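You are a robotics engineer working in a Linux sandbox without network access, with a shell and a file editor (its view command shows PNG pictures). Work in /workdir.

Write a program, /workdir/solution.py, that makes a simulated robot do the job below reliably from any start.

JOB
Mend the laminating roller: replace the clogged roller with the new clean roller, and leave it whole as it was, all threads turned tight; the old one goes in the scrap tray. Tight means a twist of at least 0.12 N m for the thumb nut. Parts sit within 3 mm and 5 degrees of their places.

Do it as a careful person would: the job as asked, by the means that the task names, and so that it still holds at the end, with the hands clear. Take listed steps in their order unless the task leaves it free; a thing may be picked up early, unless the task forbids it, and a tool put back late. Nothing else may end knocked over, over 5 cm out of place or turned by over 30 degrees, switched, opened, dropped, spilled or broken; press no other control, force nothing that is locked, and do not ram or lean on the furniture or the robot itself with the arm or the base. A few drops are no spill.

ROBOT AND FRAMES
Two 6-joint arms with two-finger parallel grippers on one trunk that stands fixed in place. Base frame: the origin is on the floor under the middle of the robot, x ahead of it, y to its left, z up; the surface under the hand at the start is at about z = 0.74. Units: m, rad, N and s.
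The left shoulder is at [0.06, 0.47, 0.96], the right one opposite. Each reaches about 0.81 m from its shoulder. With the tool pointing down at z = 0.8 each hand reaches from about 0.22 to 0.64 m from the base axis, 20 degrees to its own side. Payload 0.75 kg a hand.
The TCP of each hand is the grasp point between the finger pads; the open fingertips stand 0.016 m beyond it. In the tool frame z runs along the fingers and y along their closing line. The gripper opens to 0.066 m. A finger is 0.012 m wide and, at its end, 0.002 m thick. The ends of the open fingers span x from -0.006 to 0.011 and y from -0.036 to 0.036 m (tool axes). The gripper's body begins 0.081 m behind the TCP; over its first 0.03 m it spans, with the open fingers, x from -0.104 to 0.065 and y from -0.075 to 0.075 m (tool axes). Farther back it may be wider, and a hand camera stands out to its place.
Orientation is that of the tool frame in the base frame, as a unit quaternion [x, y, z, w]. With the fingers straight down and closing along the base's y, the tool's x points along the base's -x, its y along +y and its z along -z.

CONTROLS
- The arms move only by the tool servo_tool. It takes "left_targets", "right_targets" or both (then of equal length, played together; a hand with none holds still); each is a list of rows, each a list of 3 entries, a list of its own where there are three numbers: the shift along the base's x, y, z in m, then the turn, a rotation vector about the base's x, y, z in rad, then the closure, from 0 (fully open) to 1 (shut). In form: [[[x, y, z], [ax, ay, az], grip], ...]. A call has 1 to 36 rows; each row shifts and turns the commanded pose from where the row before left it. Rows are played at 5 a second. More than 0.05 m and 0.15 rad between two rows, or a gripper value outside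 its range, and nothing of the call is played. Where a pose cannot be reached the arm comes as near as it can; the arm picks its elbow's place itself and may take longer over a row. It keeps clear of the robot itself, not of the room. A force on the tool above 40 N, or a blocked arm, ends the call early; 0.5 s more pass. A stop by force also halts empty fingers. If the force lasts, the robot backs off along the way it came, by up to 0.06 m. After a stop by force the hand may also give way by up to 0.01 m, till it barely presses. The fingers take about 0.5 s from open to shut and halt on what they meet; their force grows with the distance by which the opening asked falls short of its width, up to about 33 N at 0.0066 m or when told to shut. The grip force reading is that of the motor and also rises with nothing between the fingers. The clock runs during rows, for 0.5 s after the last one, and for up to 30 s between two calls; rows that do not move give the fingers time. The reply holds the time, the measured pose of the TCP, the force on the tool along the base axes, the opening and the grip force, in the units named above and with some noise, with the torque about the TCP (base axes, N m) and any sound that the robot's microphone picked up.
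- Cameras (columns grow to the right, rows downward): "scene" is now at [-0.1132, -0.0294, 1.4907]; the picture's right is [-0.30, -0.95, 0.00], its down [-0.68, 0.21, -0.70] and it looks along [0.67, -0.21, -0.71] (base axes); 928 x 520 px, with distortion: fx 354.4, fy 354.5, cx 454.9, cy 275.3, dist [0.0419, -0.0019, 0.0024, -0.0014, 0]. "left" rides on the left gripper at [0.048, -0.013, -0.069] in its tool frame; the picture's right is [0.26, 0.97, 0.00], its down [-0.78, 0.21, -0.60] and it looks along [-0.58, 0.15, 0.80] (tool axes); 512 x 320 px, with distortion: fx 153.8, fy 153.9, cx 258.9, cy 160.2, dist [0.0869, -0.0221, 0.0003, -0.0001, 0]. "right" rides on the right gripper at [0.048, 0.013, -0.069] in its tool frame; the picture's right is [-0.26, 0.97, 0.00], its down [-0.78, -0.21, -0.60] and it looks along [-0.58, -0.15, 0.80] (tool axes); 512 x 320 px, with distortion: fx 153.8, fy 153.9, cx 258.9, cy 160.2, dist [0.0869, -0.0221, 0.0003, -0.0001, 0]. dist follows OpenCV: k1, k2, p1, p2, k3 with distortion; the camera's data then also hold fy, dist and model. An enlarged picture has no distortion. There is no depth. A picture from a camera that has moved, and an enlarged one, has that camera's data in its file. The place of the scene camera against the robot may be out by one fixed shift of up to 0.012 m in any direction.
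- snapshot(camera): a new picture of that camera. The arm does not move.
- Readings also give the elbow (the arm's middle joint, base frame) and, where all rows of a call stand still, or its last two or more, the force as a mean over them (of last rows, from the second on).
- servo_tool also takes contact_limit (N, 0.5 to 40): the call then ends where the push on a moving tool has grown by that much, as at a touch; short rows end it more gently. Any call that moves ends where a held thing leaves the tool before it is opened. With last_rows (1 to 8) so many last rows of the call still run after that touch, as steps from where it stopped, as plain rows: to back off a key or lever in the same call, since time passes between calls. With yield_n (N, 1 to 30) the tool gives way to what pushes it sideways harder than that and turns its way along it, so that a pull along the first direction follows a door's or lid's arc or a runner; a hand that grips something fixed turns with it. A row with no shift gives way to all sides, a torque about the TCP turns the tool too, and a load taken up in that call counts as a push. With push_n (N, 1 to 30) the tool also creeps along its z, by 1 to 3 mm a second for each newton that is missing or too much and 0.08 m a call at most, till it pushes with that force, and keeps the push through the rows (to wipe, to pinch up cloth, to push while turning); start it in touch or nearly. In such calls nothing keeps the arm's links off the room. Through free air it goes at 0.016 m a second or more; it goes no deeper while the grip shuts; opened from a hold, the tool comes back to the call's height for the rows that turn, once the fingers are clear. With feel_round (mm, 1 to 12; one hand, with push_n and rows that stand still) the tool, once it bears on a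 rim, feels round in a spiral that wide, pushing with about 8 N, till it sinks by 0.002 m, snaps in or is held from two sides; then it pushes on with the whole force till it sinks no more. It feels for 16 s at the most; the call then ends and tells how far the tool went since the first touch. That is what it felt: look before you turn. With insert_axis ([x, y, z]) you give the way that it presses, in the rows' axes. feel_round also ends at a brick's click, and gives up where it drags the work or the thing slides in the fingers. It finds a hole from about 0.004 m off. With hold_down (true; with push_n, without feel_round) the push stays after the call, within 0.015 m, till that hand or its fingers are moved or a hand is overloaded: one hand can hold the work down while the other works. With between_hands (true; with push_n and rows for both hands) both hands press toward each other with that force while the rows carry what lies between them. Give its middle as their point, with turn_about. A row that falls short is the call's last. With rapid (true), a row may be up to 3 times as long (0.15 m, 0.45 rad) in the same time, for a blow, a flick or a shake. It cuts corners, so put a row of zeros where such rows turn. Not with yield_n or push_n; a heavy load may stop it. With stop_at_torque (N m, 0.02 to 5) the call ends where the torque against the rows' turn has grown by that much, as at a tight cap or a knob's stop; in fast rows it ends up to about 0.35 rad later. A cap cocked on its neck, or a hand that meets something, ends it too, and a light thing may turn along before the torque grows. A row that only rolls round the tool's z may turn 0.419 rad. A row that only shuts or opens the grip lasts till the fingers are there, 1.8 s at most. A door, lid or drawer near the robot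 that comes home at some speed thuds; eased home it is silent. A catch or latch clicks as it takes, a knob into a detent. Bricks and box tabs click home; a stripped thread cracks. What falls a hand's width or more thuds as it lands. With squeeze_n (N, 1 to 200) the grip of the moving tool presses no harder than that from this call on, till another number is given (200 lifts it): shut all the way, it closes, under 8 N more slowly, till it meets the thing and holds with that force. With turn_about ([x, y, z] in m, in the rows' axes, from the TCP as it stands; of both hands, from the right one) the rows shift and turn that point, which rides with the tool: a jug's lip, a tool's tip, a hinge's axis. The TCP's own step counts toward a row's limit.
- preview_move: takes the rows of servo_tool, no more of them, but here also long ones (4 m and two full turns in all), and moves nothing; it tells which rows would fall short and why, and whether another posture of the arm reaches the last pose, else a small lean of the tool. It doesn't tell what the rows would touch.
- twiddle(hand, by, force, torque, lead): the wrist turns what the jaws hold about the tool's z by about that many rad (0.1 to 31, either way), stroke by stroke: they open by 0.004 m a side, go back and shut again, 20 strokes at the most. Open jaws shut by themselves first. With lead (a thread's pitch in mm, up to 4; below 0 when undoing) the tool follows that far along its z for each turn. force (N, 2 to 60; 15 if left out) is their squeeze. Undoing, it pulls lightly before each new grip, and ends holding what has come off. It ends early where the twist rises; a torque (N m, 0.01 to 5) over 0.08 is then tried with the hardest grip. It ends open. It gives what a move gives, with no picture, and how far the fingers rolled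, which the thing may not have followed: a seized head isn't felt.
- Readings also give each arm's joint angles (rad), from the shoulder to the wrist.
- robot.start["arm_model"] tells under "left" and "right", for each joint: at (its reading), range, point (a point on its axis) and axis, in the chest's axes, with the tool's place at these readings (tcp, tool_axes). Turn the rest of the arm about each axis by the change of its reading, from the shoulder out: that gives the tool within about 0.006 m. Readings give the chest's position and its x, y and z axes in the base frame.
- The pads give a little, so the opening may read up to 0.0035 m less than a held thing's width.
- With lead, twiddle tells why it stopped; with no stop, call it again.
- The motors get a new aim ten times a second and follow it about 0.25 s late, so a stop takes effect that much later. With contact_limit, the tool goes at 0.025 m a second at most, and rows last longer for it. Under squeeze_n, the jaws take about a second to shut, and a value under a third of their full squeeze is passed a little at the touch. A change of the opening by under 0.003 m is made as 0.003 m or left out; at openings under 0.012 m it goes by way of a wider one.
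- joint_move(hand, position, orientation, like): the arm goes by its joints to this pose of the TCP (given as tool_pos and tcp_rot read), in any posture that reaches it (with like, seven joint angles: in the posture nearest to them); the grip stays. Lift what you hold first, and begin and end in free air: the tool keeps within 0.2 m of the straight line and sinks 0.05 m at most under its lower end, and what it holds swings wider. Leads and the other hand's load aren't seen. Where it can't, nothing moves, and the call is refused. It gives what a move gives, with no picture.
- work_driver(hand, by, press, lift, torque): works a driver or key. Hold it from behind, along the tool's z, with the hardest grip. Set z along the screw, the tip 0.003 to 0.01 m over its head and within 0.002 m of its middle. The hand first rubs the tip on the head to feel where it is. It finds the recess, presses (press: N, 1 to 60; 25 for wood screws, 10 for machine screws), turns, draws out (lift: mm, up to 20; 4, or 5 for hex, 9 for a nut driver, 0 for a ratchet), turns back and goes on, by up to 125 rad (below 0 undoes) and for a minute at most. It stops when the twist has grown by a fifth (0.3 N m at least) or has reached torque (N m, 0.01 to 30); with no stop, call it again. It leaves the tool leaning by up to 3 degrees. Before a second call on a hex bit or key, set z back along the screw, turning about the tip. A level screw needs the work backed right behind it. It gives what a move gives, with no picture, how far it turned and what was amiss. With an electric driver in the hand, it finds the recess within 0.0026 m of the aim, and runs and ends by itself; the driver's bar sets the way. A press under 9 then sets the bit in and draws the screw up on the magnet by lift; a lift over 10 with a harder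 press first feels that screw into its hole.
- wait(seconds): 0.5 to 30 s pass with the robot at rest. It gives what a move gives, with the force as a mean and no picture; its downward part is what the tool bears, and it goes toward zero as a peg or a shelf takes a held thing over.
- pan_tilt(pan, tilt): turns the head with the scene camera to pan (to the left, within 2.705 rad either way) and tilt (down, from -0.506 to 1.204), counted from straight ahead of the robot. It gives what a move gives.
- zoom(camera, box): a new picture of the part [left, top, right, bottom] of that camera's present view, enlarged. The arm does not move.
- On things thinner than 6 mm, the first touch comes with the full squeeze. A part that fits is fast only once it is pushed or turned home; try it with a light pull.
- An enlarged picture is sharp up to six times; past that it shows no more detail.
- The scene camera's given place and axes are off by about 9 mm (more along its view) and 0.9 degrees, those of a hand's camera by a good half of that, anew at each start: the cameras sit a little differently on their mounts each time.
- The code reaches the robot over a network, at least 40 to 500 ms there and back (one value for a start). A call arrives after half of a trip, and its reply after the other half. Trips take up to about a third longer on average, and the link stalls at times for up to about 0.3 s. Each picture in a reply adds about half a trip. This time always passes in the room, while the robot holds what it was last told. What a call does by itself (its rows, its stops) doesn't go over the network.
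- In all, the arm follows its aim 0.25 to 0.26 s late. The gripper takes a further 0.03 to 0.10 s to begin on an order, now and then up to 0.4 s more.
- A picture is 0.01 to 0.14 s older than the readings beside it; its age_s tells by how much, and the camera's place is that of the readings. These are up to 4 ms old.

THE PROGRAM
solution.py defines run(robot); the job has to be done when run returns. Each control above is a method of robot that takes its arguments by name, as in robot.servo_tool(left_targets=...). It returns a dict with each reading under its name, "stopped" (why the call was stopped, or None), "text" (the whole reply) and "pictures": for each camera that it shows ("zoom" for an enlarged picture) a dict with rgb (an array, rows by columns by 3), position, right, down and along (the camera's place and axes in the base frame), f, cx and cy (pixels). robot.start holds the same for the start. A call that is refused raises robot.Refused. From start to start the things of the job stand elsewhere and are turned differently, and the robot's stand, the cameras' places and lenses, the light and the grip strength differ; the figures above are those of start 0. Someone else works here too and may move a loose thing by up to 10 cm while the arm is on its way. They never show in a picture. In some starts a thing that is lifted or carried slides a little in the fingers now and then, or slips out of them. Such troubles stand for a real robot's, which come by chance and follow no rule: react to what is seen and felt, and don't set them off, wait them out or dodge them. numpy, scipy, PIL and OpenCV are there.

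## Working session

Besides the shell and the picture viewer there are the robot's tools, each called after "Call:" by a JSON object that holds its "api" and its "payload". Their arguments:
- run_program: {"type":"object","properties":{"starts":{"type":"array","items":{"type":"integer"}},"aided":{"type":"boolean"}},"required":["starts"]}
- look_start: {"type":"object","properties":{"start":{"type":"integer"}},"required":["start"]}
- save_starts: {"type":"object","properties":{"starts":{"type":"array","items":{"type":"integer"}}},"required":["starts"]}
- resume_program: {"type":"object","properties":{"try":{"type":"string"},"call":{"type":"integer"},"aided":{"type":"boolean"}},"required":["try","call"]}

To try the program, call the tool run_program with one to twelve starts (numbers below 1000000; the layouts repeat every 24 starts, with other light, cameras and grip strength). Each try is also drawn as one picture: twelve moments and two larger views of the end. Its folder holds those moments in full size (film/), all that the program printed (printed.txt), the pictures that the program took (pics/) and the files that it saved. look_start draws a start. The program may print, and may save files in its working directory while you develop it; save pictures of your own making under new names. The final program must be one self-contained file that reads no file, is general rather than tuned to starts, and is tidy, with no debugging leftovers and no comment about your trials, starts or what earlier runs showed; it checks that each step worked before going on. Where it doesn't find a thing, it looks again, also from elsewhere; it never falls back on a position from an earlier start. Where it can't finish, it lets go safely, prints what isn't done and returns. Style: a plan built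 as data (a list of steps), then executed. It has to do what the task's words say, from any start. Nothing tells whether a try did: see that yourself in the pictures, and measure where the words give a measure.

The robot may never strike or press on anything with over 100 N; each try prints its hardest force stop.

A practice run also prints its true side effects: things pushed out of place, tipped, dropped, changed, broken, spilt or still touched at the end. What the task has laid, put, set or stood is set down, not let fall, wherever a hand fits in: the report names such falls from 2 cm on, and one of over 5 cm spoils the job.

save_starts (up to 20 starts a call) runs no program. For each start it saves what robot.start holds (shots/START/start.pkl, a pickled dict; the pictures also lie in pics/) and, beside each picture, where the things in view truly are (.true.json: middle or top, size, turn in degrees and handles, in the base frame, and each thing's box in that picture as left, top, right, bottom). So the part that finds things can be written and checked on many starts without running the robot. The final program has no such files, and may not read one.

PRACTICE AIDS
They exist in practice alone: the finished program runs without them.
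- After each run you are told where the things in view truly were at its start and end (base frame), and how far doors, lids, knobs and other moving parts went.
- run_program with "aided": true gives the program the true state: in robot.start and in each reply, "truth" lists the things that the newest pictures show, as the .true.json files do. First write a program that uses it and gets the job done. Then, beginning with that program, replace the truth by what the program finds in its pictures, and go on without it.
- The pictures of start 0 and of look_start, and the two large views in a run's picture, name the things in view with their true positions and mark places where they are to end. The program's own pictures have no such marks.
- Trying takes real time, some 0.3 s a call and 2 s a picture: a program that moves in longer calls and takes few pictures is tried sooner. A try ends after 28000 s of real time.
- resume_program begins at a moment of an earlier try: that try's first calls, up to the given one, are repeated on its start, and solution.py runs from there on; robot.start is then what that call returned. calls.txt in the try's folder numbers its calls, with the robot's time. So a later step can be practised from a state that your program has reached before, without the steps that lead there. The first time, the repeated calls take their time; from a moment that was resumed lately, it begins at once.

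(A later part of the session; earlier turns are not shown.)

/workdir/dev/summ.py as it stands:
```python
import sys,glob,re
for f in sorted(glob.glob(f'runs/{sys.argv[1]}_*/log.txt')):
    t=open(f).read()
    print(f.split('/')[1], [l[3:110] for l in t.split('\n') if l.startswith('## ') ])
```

Call:
{"api": "run_program", "payload": {"starts": [120,121,122,123,124,125,126,127,128,129,130,131]}}

```text
start 120: the program ran to its end; ended at 704 s after 475 calls; force stops 0; side effects: none; picture: runs/040_start120/film.png
truly, at the start (base frame, m): clean roller middle [0.496, -0.131, 0.777], turned 160.0 degrees; thumb nut middle [0.425, -0.13, 0.853], turned -90.0 degrees; clogged roller middle [0.425, -0.13, 0.807], turned -90.0 degrees; scrap top [0.35, -0.01, 0.744], turned -90.0 degrees; scrap tray middle [0.35, -0.01, 0.756], turned -90.0 degrees; roller stand middle [0.515, -0.01, 0.755], turned -90.0 degrees; roller leaflet middle [0.677, -0.176, 0.873], turned -84.0 degrees
truly, at the end (base frame, m): clean roller middle [0.425, -0.13, 0.807], turned 54.0 degrees; thumb nut middle [0.425, -0.13, 0.853], turned -97.0 degrees; clogged roller middle [0.344, -0.007, 0.781], turned -145.0 degrees; scrap top [0.35, -0.01, 0.744], turned -90.0 degrees; rag middle [0.569, 0.499, 0.963], its own corners [[0.404, 0.668, 0.964], [0.401, 0.345, 0.963], [0.724, 0.336, 0.964], [0.727, 0.66, 0.963]], 100% lying open; top tool chest drawer middle [0.469, 0.55, 0.872], slid to 0.0 (shut 0.0, open 0.375); silicone cup middle [0.305, -0.59, 0.77], turned -90.0 degrees; second tool chest drawer middle [0.469, 0.55, 0.779], slid to 0.0 (shut 0.0, open 0.375); gasket middle [0.465, -0.555, 0.749], turned -90.0 degrees; vacuum gauge middle [0.303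, -0.735, 0.776], turned -90.0 degrees
truly, parts that move: top tool chest drawer slides from 0 (shut) to 375 (open) mm: 0 at the start, 0 to 0 on the way, 0 at the end; second tool chest drawer slides from 0 (shut) to 375 (open) mm: 0 at the start, 0 to 0 on the way, 0 at the end
  fed clean roller hops 1 foot-tip [ 1.1  0.5 -6.9]
  fed thumb nut hops 2 foot-tip [-1.4 -1.5 -6.1]
DONE calls 475 sim 704 real 926

start 121: the program ran to its end; ended at 633 s after 444 calls; force stops 0; side effects: none; picture: runs/040_start121/film.png
truly, at the start (base frame, m): clean roller middle [0.544, 0.01, 0.777], turned 169.0 degrees; thumb nut middle [0.425, -0.03, 0.853], turned -90.0 degrees; clogged roller middle [0.425, -0.03, 0.807], turned -90.0 degrees; scrap top [0.35, 0.09, 0.744], turned -90.0 degrees; scrap tray middle [0.35, 0.09, 0.756], turned -90.0 degrees; roller stand middle [0.515, 0.09, 0.755], turned -90.0 degrees
truly, at the end (base frame, m): clean roller middle [0.425, -0.03, 0.807], turned 162.0 degrees; thumb nut middle [0.425, -0.03, 0.853], turned -99.0 degrees; clogged roller middle [0.351, 0.088, 0.781], turned -45.0 degrees; scrap top [0.35, 0.09, 0.744], turned -90.0 degrees; rag middle [0.569, 0.599, 0.963], its own corners [[0.404, 0.768, 0.964], [0.401, 0.445, 0.963], [0.724, 0.436, 0.964], [0.727, 0.76, 0.963]], 100% lying open; top tool chest drawer middle [0.469, 0.65, 0.872], slid to 0.0 (shut 0.0, open 0.375); silicone cup middle [0.305, -0.49, 0.77], turned -90.0 degrees; vacuum gauge middle [0.303, -0.635, 0.776], turned -90.0 degrees; gasket middle [0.465, -0.455, 0.749], turned -90.0 degrees; second tool chest drawer middle [0.469, 0.65, 0.779], slid to 0.0 (shut 0.0, open 0.375); vacuum pot middle [0.46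, -0.66, 0.782], turned -90.0 degrees
truly, parts that move: top tool chest drawer slides from 0 (shut) to 375 (open) mm: 0 at the start, 0 to 0 on the way, 0 at the end; second tool chest drawer slides from 0 (shut) to 375 (open) mm: 0 at the start, 0 to 0 on the way, 0 at the end
  fed clean roller hops 1 foot-tip [ 0.6 -0.5 -7.3]
  fed thumb nut hops 1 foot-tip [-1.6 -1.6 -4.9]
DONE calls 444 sim 633 real 844

start 122: the program ran to its end; ended at 632 s after 460 calls; force stops 0; side effects: none; picture: runs/040_start122/film.png
truly, at the start (base frame, m): clean roller middle [0.485, 0.033, 0.777], turned 119.0 degrees; thumb nut middle [0.425, 0.07, 0.853], turned -90.0 degrees; clogged roller middle [0.425, 0.07, 0.807], turned -90.0 degrees; scrap top [0.336, 0.059, 0.744], turned -82.0 degrees; scrap tray middle [0.336, 0.059, 0.756], turned -82.0 degrees; silicone cup middle [0.305, -0.39, 0.77], turned -90.0 degrees; gasket middle [0.465, -0.355, 0.749], turned -90.0 degrees; roller stand middle [0.515, 0.19, 0.755], turned -90.0 degrees; roller leaflet middle [0.686, 0.032, 0.873], turned -89.0 degrees
truly, at the end (base frame, m): clean roller middle [0.425, 0.07, 0.807], turned 163.0 degrees; thumb nut middle [0.425, 0.07, 0.853], turned 131.0 degrees; clogged roller middle [0.338, 0.052, 0.781], turned -35.0 degrees; scrap top [0.336, 0.059, 0.744], turned -82.0 degrees; vacuum gauge middle [0.303, -0.535, 0.776], turned -90.0 degrees; silicone cup middle [0.305, -0.39, 0.77], turned -90.0 degrees; rag middle [0.569, 0.699, 0.963], its own corners [[0.404, 0.868, 0.964], [0.401, 0.545, 0.963], [0.724, 0.536, 0.964], [0.727, 0.86, 0.963]], 100% lying open; vacuum pot middle [0.46, -0.56, 0.782], turned -90.0 degrees; top tool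 chest drawer middle [0.469, 0.75, 0.872], slid to 0.0 (shut 0.0, open 0.375); fittings board middle [0.303, -0.62, 0.749], turned -90.0 degrees; gasket middle [0.465, -0.355, 0.749], turned -90.0 degrees
truly, parts that move: top tool chest drawer slides from 0 (shut) to 375 (open) mm: 0 at the start, 0 to 0 on the way, 0 at the end
  fed clean roller hops 1 foot-tip [ 1.5 -1.1 -7.7]
  fed thumb nut hops 1 foot-tip [-0.1 -0.5 -6.7]
DONE calls 460 sim 632 real 821

start 123: the program ran to its end; ended at 603 s after 398 calls; force stops 0; side effects: none; picture: runs/040_start123/film.png
truly, at the start (base frame, m): clean roller middle [0.493, 0.112, 0.777], turned 11.0 degrees; thumb nut middle [0.425, 0.07, 0.853], turned -90.0 degrees; clogged roller middle [0.425, 0.07, 0.807], turned -90.0 degrees; scrap top [0.328, 0.09, 0.744], turned 96.0 degrees; scrap tray middle [0.328, 0.09, 0.756], turned 96.0 degrees; silicone cup middle [0.305, -0.39, 0.77], turned -90.0 degrees
truly, at the end (base frame, m): clean roller middle [0.425, 0.07, 0.807], turned 38.0 degrees; thumb nut middle [0.425, 0.07, 0.853], turned -150.0 degrees; clogged roller middle [0.333, 0.086, 0.781], turned -24.0 degrees; scrap top [0.328, 0.09, 0.744], turned 96.0 degrees; vacuum gauge middle [0.303, -0.535, 0.776], turned -90.0 degrees; silicone cup middle [0.305, -0.39, 0.77], turned -90.0 degrees; rag middle [0.569, 0.699, 0.963], its own corners [[0.404, 0.868, 0.964], [0.401, 0.545, 0.963], [0.724, 0.536, 0.964], [0.727, 0.86, 0.963]], 100% lying open; vacuum pot middle [0.46, -0.56, 0.782], turned -90.0 degrees; top tool chest drawer middle [0.469, 0.75, 0.872], slid to 0.0 (shut 0.0, open 0.375); fittings board middle [0.303, -0.62, 0.749], turned -90.0 degrees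; gasket middle [0.465, -0.355, 0.749], turned -90.0 degrees
truly, parts that move: top tool chest drawer slides from 0 (shut) to 375 (open) mm: 0 at the start, 0 to 0 on the way, 0 at the end
  fed clean roller hops 1 foot-tip [ 0.5 -0.2 -7.9]
  fed thumb nut hops 1 foot-tip [-1.4 -0.4 -3.4]
DONE calls 398 sim 603 real 792

start 124: the program ran to its end; ended at 608 s after 449 calls; force stops 0; side effects: none; picture: runs/040_start124/film.png
truly, at the start (base frame, m): clean roller middle [0.381, 0.141, 0.777], turned -83.0 degrees; thumb nut middle [0.425, 0.07, 0.853], turned -90.0 degrees; clogged roller middle [0.425, 0.07, 0.807], turned -90.0 degrees; scrap top [0.546, 0.077, 0.744], turned -175.0 degrees; roller stand middle [0.515, 0.19, 0.755], turned -90.0 degrees; scrap tray middle [0.546, 0.077, 0.756], turned -175.0 degrees; silicone cup middle [0.305, -0.39, 0.77], turned -90.0 degrees
truly, at the end (base frame, m): clean roller middle [0.425, 0.07, 0.807], turned -49.0 degrees; thumb nut middle [0.425, 0.07, 0.853], turned -79.0 degrees; clogged roller middle [0.553, 0.077, 0.781], turned -91.0 degrees; scrap top [0.546, 0.077, 0.744], turned -175.0 degrees; vacuum gauge middle [0.303, -0.535, 0.776], turned -90.0 degrees; silicone cup middle [0.305, -0.39, 0.77], turned -90.0 degrees; rag middle [0.569, 0.699, 0.963], its own corners [[0.404, 0.868, 0.964], [0.401, 0.545, 0.963], [0.724, 0.536, 0.964], [0.727, 0.86, 0.963]], 100% lying open; vacuum pot middle [0.46, -0.56, 0.782], turned -90.0 degrees; top tool chest drawer middle [0.469, 0.75, 0.872], slid to 0.0 (shut 0.0, open 0.375); fittings board middle [0.303, -0.62, 0.749], turned -90.0 degrees; gasket middle [0.465, -0.355, 0.749], turned -90.0 degrees
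truly, parts that move: top tool chest drawer slides from 0 (shut) to 375 (open) mm: 0 at the start, 0 to 0 on the way, 0 at the end
  fed clean roller hops 1 foot-tip [ 0.6 -1.  -8.2]
  fed thumb nut hops 1 foot-tip [-1.5  0.5 -6.1]
DONE calls 449 sim 607 real 845

start 125: the program ran to its end; ended at 644 s after 441 calls; force stops 0; side effects: none; picture: runs/040_start125/film.png
truly, at the start (base frame, m): clean roller middle [0.539, 0.0, 0.777], turned 158.0 degrees; thumb nut middle [0.425, -0.03, 0.853], turned -90.0 degrees; clogged roller middle [0.425, -0.03, 0.807], turned -90.0 degrees; scrap top [0.35, 0.09, 0.744], turned -90.0 degrees; scrap tray middle [0.35, 0.09, 0.756], turned -90.0 degrees; roller stand middle [0.515, 0.09, 0.755], turned -90.0 degrees; silicone cup middle [0.305, -0.49, 0.77], turned -90.0 degrees; gasket middle [0.465, -0.455, 0.749], turned -90.0 degrees; roller leaflet middle [0.729, -0.06, 0.873], turned -90.0 degrees
truly, at the end (base frame, m): clean roller middle [0.425, -0.03, 0.807], turned 142.0 degrees; thumb nut middle [0.425, -0.03, 0.853], turned -99.0 degrees; clogged roller middle [0.351, 0.087, 0.781], turned -168.0 degrees; scrap top [0.35, 0.09, 0.744], turned -90.0 degrees; rag middle [0.569, 0.599, 0.963], its own corners [[0.404, 0.768, 0.964], [0.401, 0.445, 0.963], [0.724, 0.436, 0.964], [0.727, 0.76, 0.963]], 100% lying open; top tool chest drawer middle [0.469, 0.65, 0.872], slid to 0.0 (shut 0.0, open 0.375); silicone cup middle [0.305, -0.49, 0.77], turned -90.0 degrees; vacuum gauge middle [0.303, -0.635, 0.776], turned -90.0 degrees; gasket middle [0.465, -0.455, 0.749], turned -90.0 degrees; second tool chest drawer middle [0.469, 0.65, 0.779], slid to 0.0 (shut 0.0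, open 0.375); vacuum pot middle [0.46, -0.66, 0.782], turned -90.0 degrees; fittings board middle [0.303, -0.72, 0.749], turned -90.0 degrees
truly, parts that move: top tool chest drawer slides from 0 (shut) to 375 (open) mm: 0 at the start, 0 to 0 on the way, 0 at the end; second tool chest drawer slides from 0 (shut) to 375 (open) mm: 0 at the start, 0 to 0 on the way, 0 at the end
  fed clean roller hops 1 foot-tip [-0.4  0.3 -7.4]
  fed thumb nut hops 1 foot-tip [-1.7 -1.2 -6.6]
DONE calls 441 sim 644 real 819

start 126: the program ran to its end; ended at 608 s after 425 calls; force stops 0; side effects: none; picture: runs/040_start126/film.png
truly, at the start (base frame, m): clean roller middle [0.399, -0.073, 0.777], turned -34.0 degrees; thumb nut middle [0.475, -0.08, 0.853], turned -90.0 degrees; clogged roller middle [0.475, -0.08, 0.807], turned -90.0 degrees; scrap top [0.4, 0.04, 0.744], turned -90.0 degrees; scrap tray middle [0.4, 0.04, 0.756], turned -90.0 degrees; roller stand middle [0.565, 0.04, 0.755], turned -90.0 degrees; silicone cup middle [0.355, -0.54, 0.77], turned -90.0 degrees; gasket middle [0.515, -0.505, 0.749], turned -90.0 degrees
truly, at the end (base frame, m): clean roller middle [0.475, -0.08, 0.807], turned 1.0 degrees; thumb nut middle [0.475, -0.08, 0.853], turned 113.0 degrees; clogged roller middle [0.4, 0.044, 0.781], turned -139.0 degrees; scrap top [0.4, 0.04, 0.744], turned -90.0 degrees; top tool chest drawer middle [0.519, 0.6, 0.872], slid to 0.0 (shut 0.0, open 0.375); rag middle [0.619, 0.549, 0.963], its own corners [[0.453, 0.718, 0.964], [0.451, 0.395, 0.963], [0.774, 0.386, 0.964], [0.776, 0.71, 0.963]], 100% lying open; silicone cup middle [0.355, -0.54, 0.77], turned -90.0 degrees; vacuum gauge middle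 [0.353, -0.685, 0.776], turned -90.0 degrees; second tool chest drawer middle [0.519, 0.6, 0.779], slid to 0.0 (shut 0.0, open 0.375); gasket middle [0.515, -0.505, 0.749], turned -90.0 degrees
truly, parts that move: top tool chest drawer slides from 0 (shut) to 375 (open) mm: 0 at the start, 0 to 0 on the way, 0 at the end; second tool chest drawer slides from 0 (shut) to 375 (open) mm: 0 at the start, 0 to 0 on the way, 0 at the end
  fed clean roller hops 1 foot-tip [ 1.2  1.  -7.7]
  fed thumb nut hops 1 foot-tip [-1.  -1.4 -5.7]
DONE calls 425 sim 608 real 787

start 127: the program ran to its end; ended at 808 s after 490 calls; force stops 0; side effects: none; picture: runs/040_start127/film.png
truly, at the start (base frame, m): clean roller middle [0.48, -0.146, 0.777], turned 166.0 degrees; thumb nut middle [0.425, -0.13, 0.853], turned -90.0 degrees; clogged roller middle [0.425, -0.13, 0.807], turned -90.0 degrees; scrap top [0.35, -0.01, 0.744], turned -90.0 degrees; scrap tray middle [0.35, -0.01, 0.756], turned -90.0 degrees; roller stand middle [0.515, -0.01, 0.755], turned -90.0 degrees; gasket middle [0.465, -0.555, 0.749], turned -90.0 degrees; silicone cup middle [0.305, -0.59, 0.77], turned -90.0 degrees; roller leaflet middle [0.694, -0.203, 0.873], turned -84.0 degrees
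truly, at the end (base frame, m): clean roller middle [0.425, -0.13, 0.807], turned 137.0 degrees; thumb nut middle [0.425, -0.13, 0.853], turned 143.0 degrees; clogged roller middle [0.356, -0.017, 0.781], turned -149.0 degrees; scrap top [0.35, -0.01, 0.744], turned -90.0 degrees; rag middle [0.569, 0.499, 0.963], its own corners [[0.403, 0.668, 0.964], [0.401, 0.345, 0.963], [0.724, 0.336, 0.964], [0.726, 0.66, 0.963]], 100% lying open; top tool chest drawer middle [0.469, 0.55, 0.872], slid to 0.0 (shut 0.0, open 0.375); silicone cup middle [0.305, -0.59, 0.77], turned -90.0 degrees; second tool chest drawer middle [0.469, 0.55, 0.779], slid to 0.0 (shut 0.0, open 0.375); gasket middle [0.465, -0.555, 0.749], turned -90.0 degrees; vacuum gauge middle [0.303, -0.735, 0.776], turned -90.0 degrees
truly, parts that move: top tool chest drawer slides from 0 (shut) to 375 (open) mm: 0 at the start, 0 to 0 on the way, 0 at the end; second tool chest drawer slides from 0 (shut) to 375 (open) mm: 0 at the start, 0 to 0 on the way, 0 at the end
TROUBLE in put_clean_roller_on call 176 : the clean roller has shifted in the fingers
  fed clean roller hops 1 foot-tip [ 1.4  1.2 -7.2]
  fed thumb nut hops 2 foot-tip [-1.3 -1.2 -6.2]
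DONE calls 490 sim 807 real 1021

start 128: the program ran to its end; ended at 688 s after 450 calls; force stops 0; side effects: none; picture: runs/040_start128/film.png
truly, at the start (base frame, m): clean roller middle [0.504, -0.181, 0.777], turned 94.0 degrees; thumb nut middle [0.525, -0.13, 0.853], turned -90.0 degrees; clogged roller middle [0.525, -0.13, 0.807], turned -90.0 degrees; scrap top [0.45, -0.01, 0.744], turned -90.0 degrees; scrap tray middle [0.45, -0.01, 0.756], turned -90.0 degrees
truly, at the end (base frame, m): clean roller middle [0.525, -0.13, 0.807], turned -127.0 degrees; thumb nut middle [0.525, -0.13, 0.853], turned 141.0 degrees; clogged roller middle [0.453, -0.013, 0.781], turned -122.0 degrees; scrap top [0.45, -0.01, 0.744], turned -90.0 degrees; top tool chest drawer middle [0.569, 0.55, 0.872], slid to 0.0 (shut 0.0, open 0.375); rag middle [0.669, 0.499, 0.963], its own corners [[0.503, 0.668, 0.964], [0.501, 0.345, 0.963], [0.824, 0.336, 0.964], [0.826, 0.66, 0.963]], 100% lying open; silicone cup middle [0.405, -0.59, 0.77], turned -90.0 degrees; second tool chest drawer middle [0.569, 0.55, 0.779], slid to 0.0 (shut 0.0, open 0.375); vacuum gauge middle [0.403, -0.735, 0.776], turned -90.0 degrees; gasket middle [0.565, -0.555, 0.749], turned -90.0 degrees
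truly, parts that move: top tool chest drawer slides from 0 (shut) to 375 (open) mm: 0 at the start, 0 to 0 on the way, 0 at the end; second tool chest drawer slides from 0 (shut) to 375 (open) mm: 0 at the start, 0 to 0 on the way, 0 at the end
  fed clean roller hops 1 foot-tip [ 0.5  0.4 -6.1]
  fed thumb nut hops 1 foot-tip [-1.1 -1.2 -7.4]
DONE calls 450 sim 687 real 876

start 129: the program ran to its end; ended at 1678 s after 925 calls; force stops 0; side effects: none; picture: runs/040_start129/film.png
truly, at the start (base frame, m): clean roller middle [0.568, 0.041, 0.752], turned 31.0 degrees; thumb nut middle [0.425, -0.03, 0.853], turned -90.0 degrees; clogged roller middle [0.425, -0.03, 0.807], turned -90.0 degrees; scrap top [0.394, 0.074, 0.744], turned -171.0 degrees; scrap tray middle [0.394, 0.074, 0.756], turned -171.0 degrees; gasket middle [0.465, -0.455, 0.749], turned -90.0 degrees; silicone cup middle [0.305, -0.49, 0.77], turned -90.0 degrees; roller stand middle [0.525, 0.108, 0.755], turned -67.0 degrees; roller leaflet middle [0.708, -0.038, 0.873], turned -85.0 degrees
truly, at the end (base frame, m): clean roller middle [0.425, -0.03, 0.807], turned -130.0 degrees; thumb nut middle [0.425, -0.03, 0.853], turned 60.0 degrees; clogged roller middle [0.393, 0.071, 0.781], turned 25.0 degrees; scrap top [0.394, 0.074, 0.744], turned -171.0 degrees; rag middle [0.569, 0.599, 0.963], its own corners [[0.404, 0.768, 0.964], [0.401, 0.445, 0.963], [0.724, 0.436, 0.964], [0.727, 0.76, 0.963]], 100% lying open; top tool chest drawer middle [0.469, 0.65, 0.872], slid to 0.0 (shut 0.0, open 0.375); silicone cup middle [0.305, -0.49, 0.77], turned -90.0 degrees; vacuum gauge middle [0.303, -0.635, 0.776], turned -90.0 degrees; gasket middle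 [0.465, -0.455, 0.749], turned -90.0 degrees; second tool chest drawer middle [0.469, 0.65, 0.779], slid to 0.0 (shut 0.0, open 0.375); vacuum pot middle [0.46, -0.66, 0.782], turned -90.0 degrees
truly, parts that move: top tool chest drawer slides from 0 (shut) to 375 (open) mm: 0 at the start, 0 to 0 on the way, 0 at the end; second tool chest drawer slides from 0 (shut) to 375 (open) mm: 0 at the start, 0 to 0 on the way, 0 at the end
TROUBLE in measure_thread call 27 : the right camera does not show the fingers plainly
TROUBLE in measure_thread call 49 : the right camera does not show the fingers plainly
  fed clean roller hops 1 foot-tip [ 0.5 -0.2 -6.3]
TROUBLE in screw_nut_on call 339 : the thumb nut is not where it was
  fed thumb nut hops 3 foot-tip [ 1.4 -2.9 -2.9]
TROUBLE in screw_nut_on call 587 : the nut did not run down its thread
  fed thumb nut hops 1 foot-tip [ 1.7 -1.5 -2.4]
TROUBLE in screw_nut_on call 779 : the nut did not run down its thread
  fed thumb nut hops 2 foot-tip [ 1.6 -1.9 -2.2]
DONE calls 925 sim 1677 real 1917

start 130: the program ran to its end; ended at 747 s after 399 calls; force stops 0; side effects: none; picture: runs/040_start130/film.png
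truly, at the start (base frame, m): clean roller middle [0.514, -0.145, 0.777], turned -137.0 degrees; thumb nut middle [0.425, -0.08, 0.853], turned -90.0 degrees; clogged roller middle [0.425, -0.08, 0.807], turned -90.0 degrees; scrap top [0.35, 0.04, 0.744], turned -90.0 degrees; scrap tray middle [0.35, 0.04, 0.756], turned -90.0 degrees; roller stand middle [0.515, 0.04, 0.755], turned -90.0 degrees; silicone cup middle [0.305, -0.54, 0.77], turned -90.0 degrees; roller leaflet middle [0.696, -0.07, 0.873], turned -89.0 degrees; gasket middle [0.465, -0.505, 0.749], turned -90.0 degrees
truly, at the end (base frame, m): clean roller middle [0.425, -0.08, 0.807], turned -171.0 degrees; thumb nut middle [0.425, -0.08, 0.853], turned 146.0 degrees; clogged roller middle [0.358, 0.035, 0.781], turned -137.0 degrees; scrap top [0.35, 0.04, 0.744], turned -90.0 degrees; rag middle [0.569, 0.549, 0.963], its own corners [[0.403, 0.718, 0.964], [0.401, 0.395, 0.963], [0.724, 0.386, 0.964], [0.726, 0.71, 0.963]], 100% lying open; top tool chest drawer middle [0.469, 0.6, 0.872], slid to 0.0 (shut 0.0, open 0.375); silicone cup middle [0.305, -0.54, 0.77], turned -90.0 degrees; second tool chest drawer middle [0.469, 0.6, 0.779], slid to 0.0 (shut 0.0, open 0.375); gasket middle [0.465, -0.505, 0.749], turned -90.0 degrees; vacuum gauge middle [0.303, -0.685, 0.776], turned -90.0 degrees; vacuum pot middle [0.46, -0.71, 0.782], turned -90.0 degrees
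truly, parts that move: top tool chest drawer slides from 0 (shut) to 375 (open) mm: 0 at the start, 0 to 0 on the way, 0 at the end; second tool chest drawer slides from 0 (shut) to 375 (open) mm: 0 at the start, 0 to 0 on the way, 0 at the end
  fed clean roller hops 1 foot-tip [ 0.9  0.7 -7. ]
  fed thumb nut hops 1 foot-tip [-2.  -0.5 -8.6]
DONE calls 399 sim 746 real 938

start 131: the program ran to its end; ended at 590 s after 408 calls; force stops 0; side effects: none; picture: runs/040_start131/film.png
truly, at the start (base frame, m): clean roller middle [0.575, -0.005, 0.777], turned -114.0 degrees; thumb nut middle [0.425, -0.03, 0.853], turned -90.0 degrees; clogged roller middle [0.425, -0.03, 0.807], turned -90.0 degrees; scrap top [0.35, 0.09, 0.744], turned -90.0 degrees; scrap tray middle [0.35, 0.09, 0.756], turned -90.0 degrees; roller stand middle [0.515, 0.09, 0.755], turned -90.0 degrees; roller leaflet middle [0.723, -0.033, 0.873], turned -90.0 degrees
truly, at the end (base frame, m): clean roller middle [0.425, -0.03, 0.807], turned -69.0 degrees; thumb nut middle [0.425, -0.03, 0.853], turned -109.0 degrees; clogged roller middle [0.356, 0.095, 0.781], turned -157.0 degrees; scrap top [0.35, 0.09, 0.744], turned -90.0 degrees; rag middle [0.569, 0.599, 0.963], its own corners [[0.403, 0.768, 0.964], [0.401, 0.445, 0.963], [0.724, 0.436, 0.964], [0.726, 0.76, 0.963]], 100% lying open; top tool chest drawer middle [0.469, 0.65, 0.872], slid to 0.0 (shut 0.0, open 0.375); silicone cup middle [0.305, -0.49, 0.77], turned -90.0 degrees; vacuum gauge middle [0.303, -0.635, 0.776], turned -90.0 degrees; gasket middle [0.465, -0.455, 0.749], turned -90.0 degrees; second tool chest drawer middle [0.469, 0.65, 0.779], slid to 0.0 (shut 0.0, open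 0.375); vacuum pot middle [0.46, -0.66, 0.782], turned -90.0 degrees; fittings board middle [0.303, -0.72, 0.749], turned -90.0 degrees
truly, parts that move: top tool chest drawer slides from 0 (shut) to 375 (open) mm: 0 at the start, 0 to 0 on the way, 0 at the end; second tool chest drawer slides from 0 (shut) to 375 (open) mm: 0 at the start, 0 to 0 on the way, 0 at the end
  fed clean roller hops 1 foot-tip [ 0.6  0.5 -6.3]
  fed thumb nut hops 1 foot-tip [-1.6 -1.1 -6.9]
DONE calls 408 sim 590 real 766
```

```bash
cd /workdir && wc -l src/*.py && python3 dev/summ.py 040 2>&1 | head -80
```

```text
  117 src/debug.py
  155 src/p1_geometry.py
  158 src/p2_view.py
  258 src/p3_eye.py
  220 src/p4_arm.py
  211 src/p5_room.py
  206 src/p6_planner.py
  713 src/p7_job.py
 2038 total
040_start120 ['  fed clean roller hops 1 foot-tip [ 1.1  0.5 -6.9]', '  fed thumb nut hops 2 foot-tip [-1.4 -1.5 -6.1]', 'DONE calls 475 sim 704 real 926']
040_start121 ['  fed clean roller hops 1 foot-tip [ 0.6 -0.5 -7.3]', '  fed thumb nut hops 1 foot-tip [-1.6 -1.6 -4.9]', 'DONE calls 444 sim 633 real 844']
040_start122 ['  fed clean roller hops 1 foot-tip [ 1.5 -1.1 -7.7]', '  fed thumb nut hops 1 foot-tip [-0.1 -0.5 -6.7]', 'DONE calls 460 sim 632 real 821']
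040_start123 ['  fed clean roller hops 1 foot-tip [ 0.5 -0.2 -7.9]', '  fed thumb nut hops 1 foot-tip [-1.4 -0.4 -3.4]', 'DONE calls 398 sim 603 real 792']
040_start124 ['  fed clean roller hops 1 foot-tip [ 0.6 -1.  -8.2]', '  fed thumb nut hops 1 foot-tip [-1.5  0.5 -6.1]', 'DONE calls 449 sim 607 real 845']
040_start125 ['  fed clean roller hops 1 foot-tip [-0.4  0.3 -7.4]', '  fed thumb nut hops 1 foot-tip [-1.7 -1.2 -6.6]', 'DONE calls 441 sim 644 real 819']
040_start126 ['  fed clean roller hops 1 foot-tip [ 1.2  1.  -7.7]', '  fed thumb nut hops 1 foot-tip [-1.  -1.4 -5.7]', 'DONE calls 425 sim 608 real 787']
040_start127 ['TROUBLE in put_clean_roller_on call 176 : the clean roller has shifted in the fingers', '  fed clean roller hops 1 foot-tip [ 1.4  1.2 -7.2]', '  fed thumb nut hops 2 foot-tip [-1.3 -1.2 -6.2]', 'DONE calls 490 sim 807 real 1021']
040_start128 ['  fed clean roller hops 1 foot-tip [ 0.5  0.4 -6.1]', '  fed thumb nut hops 1 foot-tip [-1.1 -1.2 -7.4]', 'DONE calls 450 sim 687 real 876']
040_start129 ['TROUBLE in measure_thread call 27 : the right camera does not show the fingers plainly', 'TROUBLE in measure_thread call 49 : the right camera does not show the fingers plainly', '  fed clean roller hops 1 foot-tip [ 0.5 -0.2 -6.3]', 'TROUBLE in screw_nut_on call 339 : the thumb nut is not where it was', '  fed thumb nut hops 3 foot-tip [ 1.4 -2.9 -2.9]', 'TROUBLE in screw_nut_on call 587 : the nut did not run down its thread', '  fed thumb nut hops 1 foot-tip [ 1.7 -1.5 -2.4]', 'TROUBLE in screw_nut_on call 779 : the nut did not run down its thread', '  fed thumb nut hops 2 foot-tip [ 1.6 -1.9 -2.2]', 'DONE calls 925 sim 1677 real 1917']
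040_start130 ['  fed clean roller hops 1 foot-tip [ 0.9  0.7 -7. ]', '  fed thumb nut hops 1 foot-tip [-2.  -0.5 -8.6]', 'DONE calls 399 sim 746 real 938']
040_start131 ['  fed clean roller hops 1 foot-tip [ 0.6  0.5 -6.3]', '  fed thumb nut hops 1 foot-tip [-1.6 -1.1 -6.9]', 'DONE calls 408 sim 590 real 766']
```

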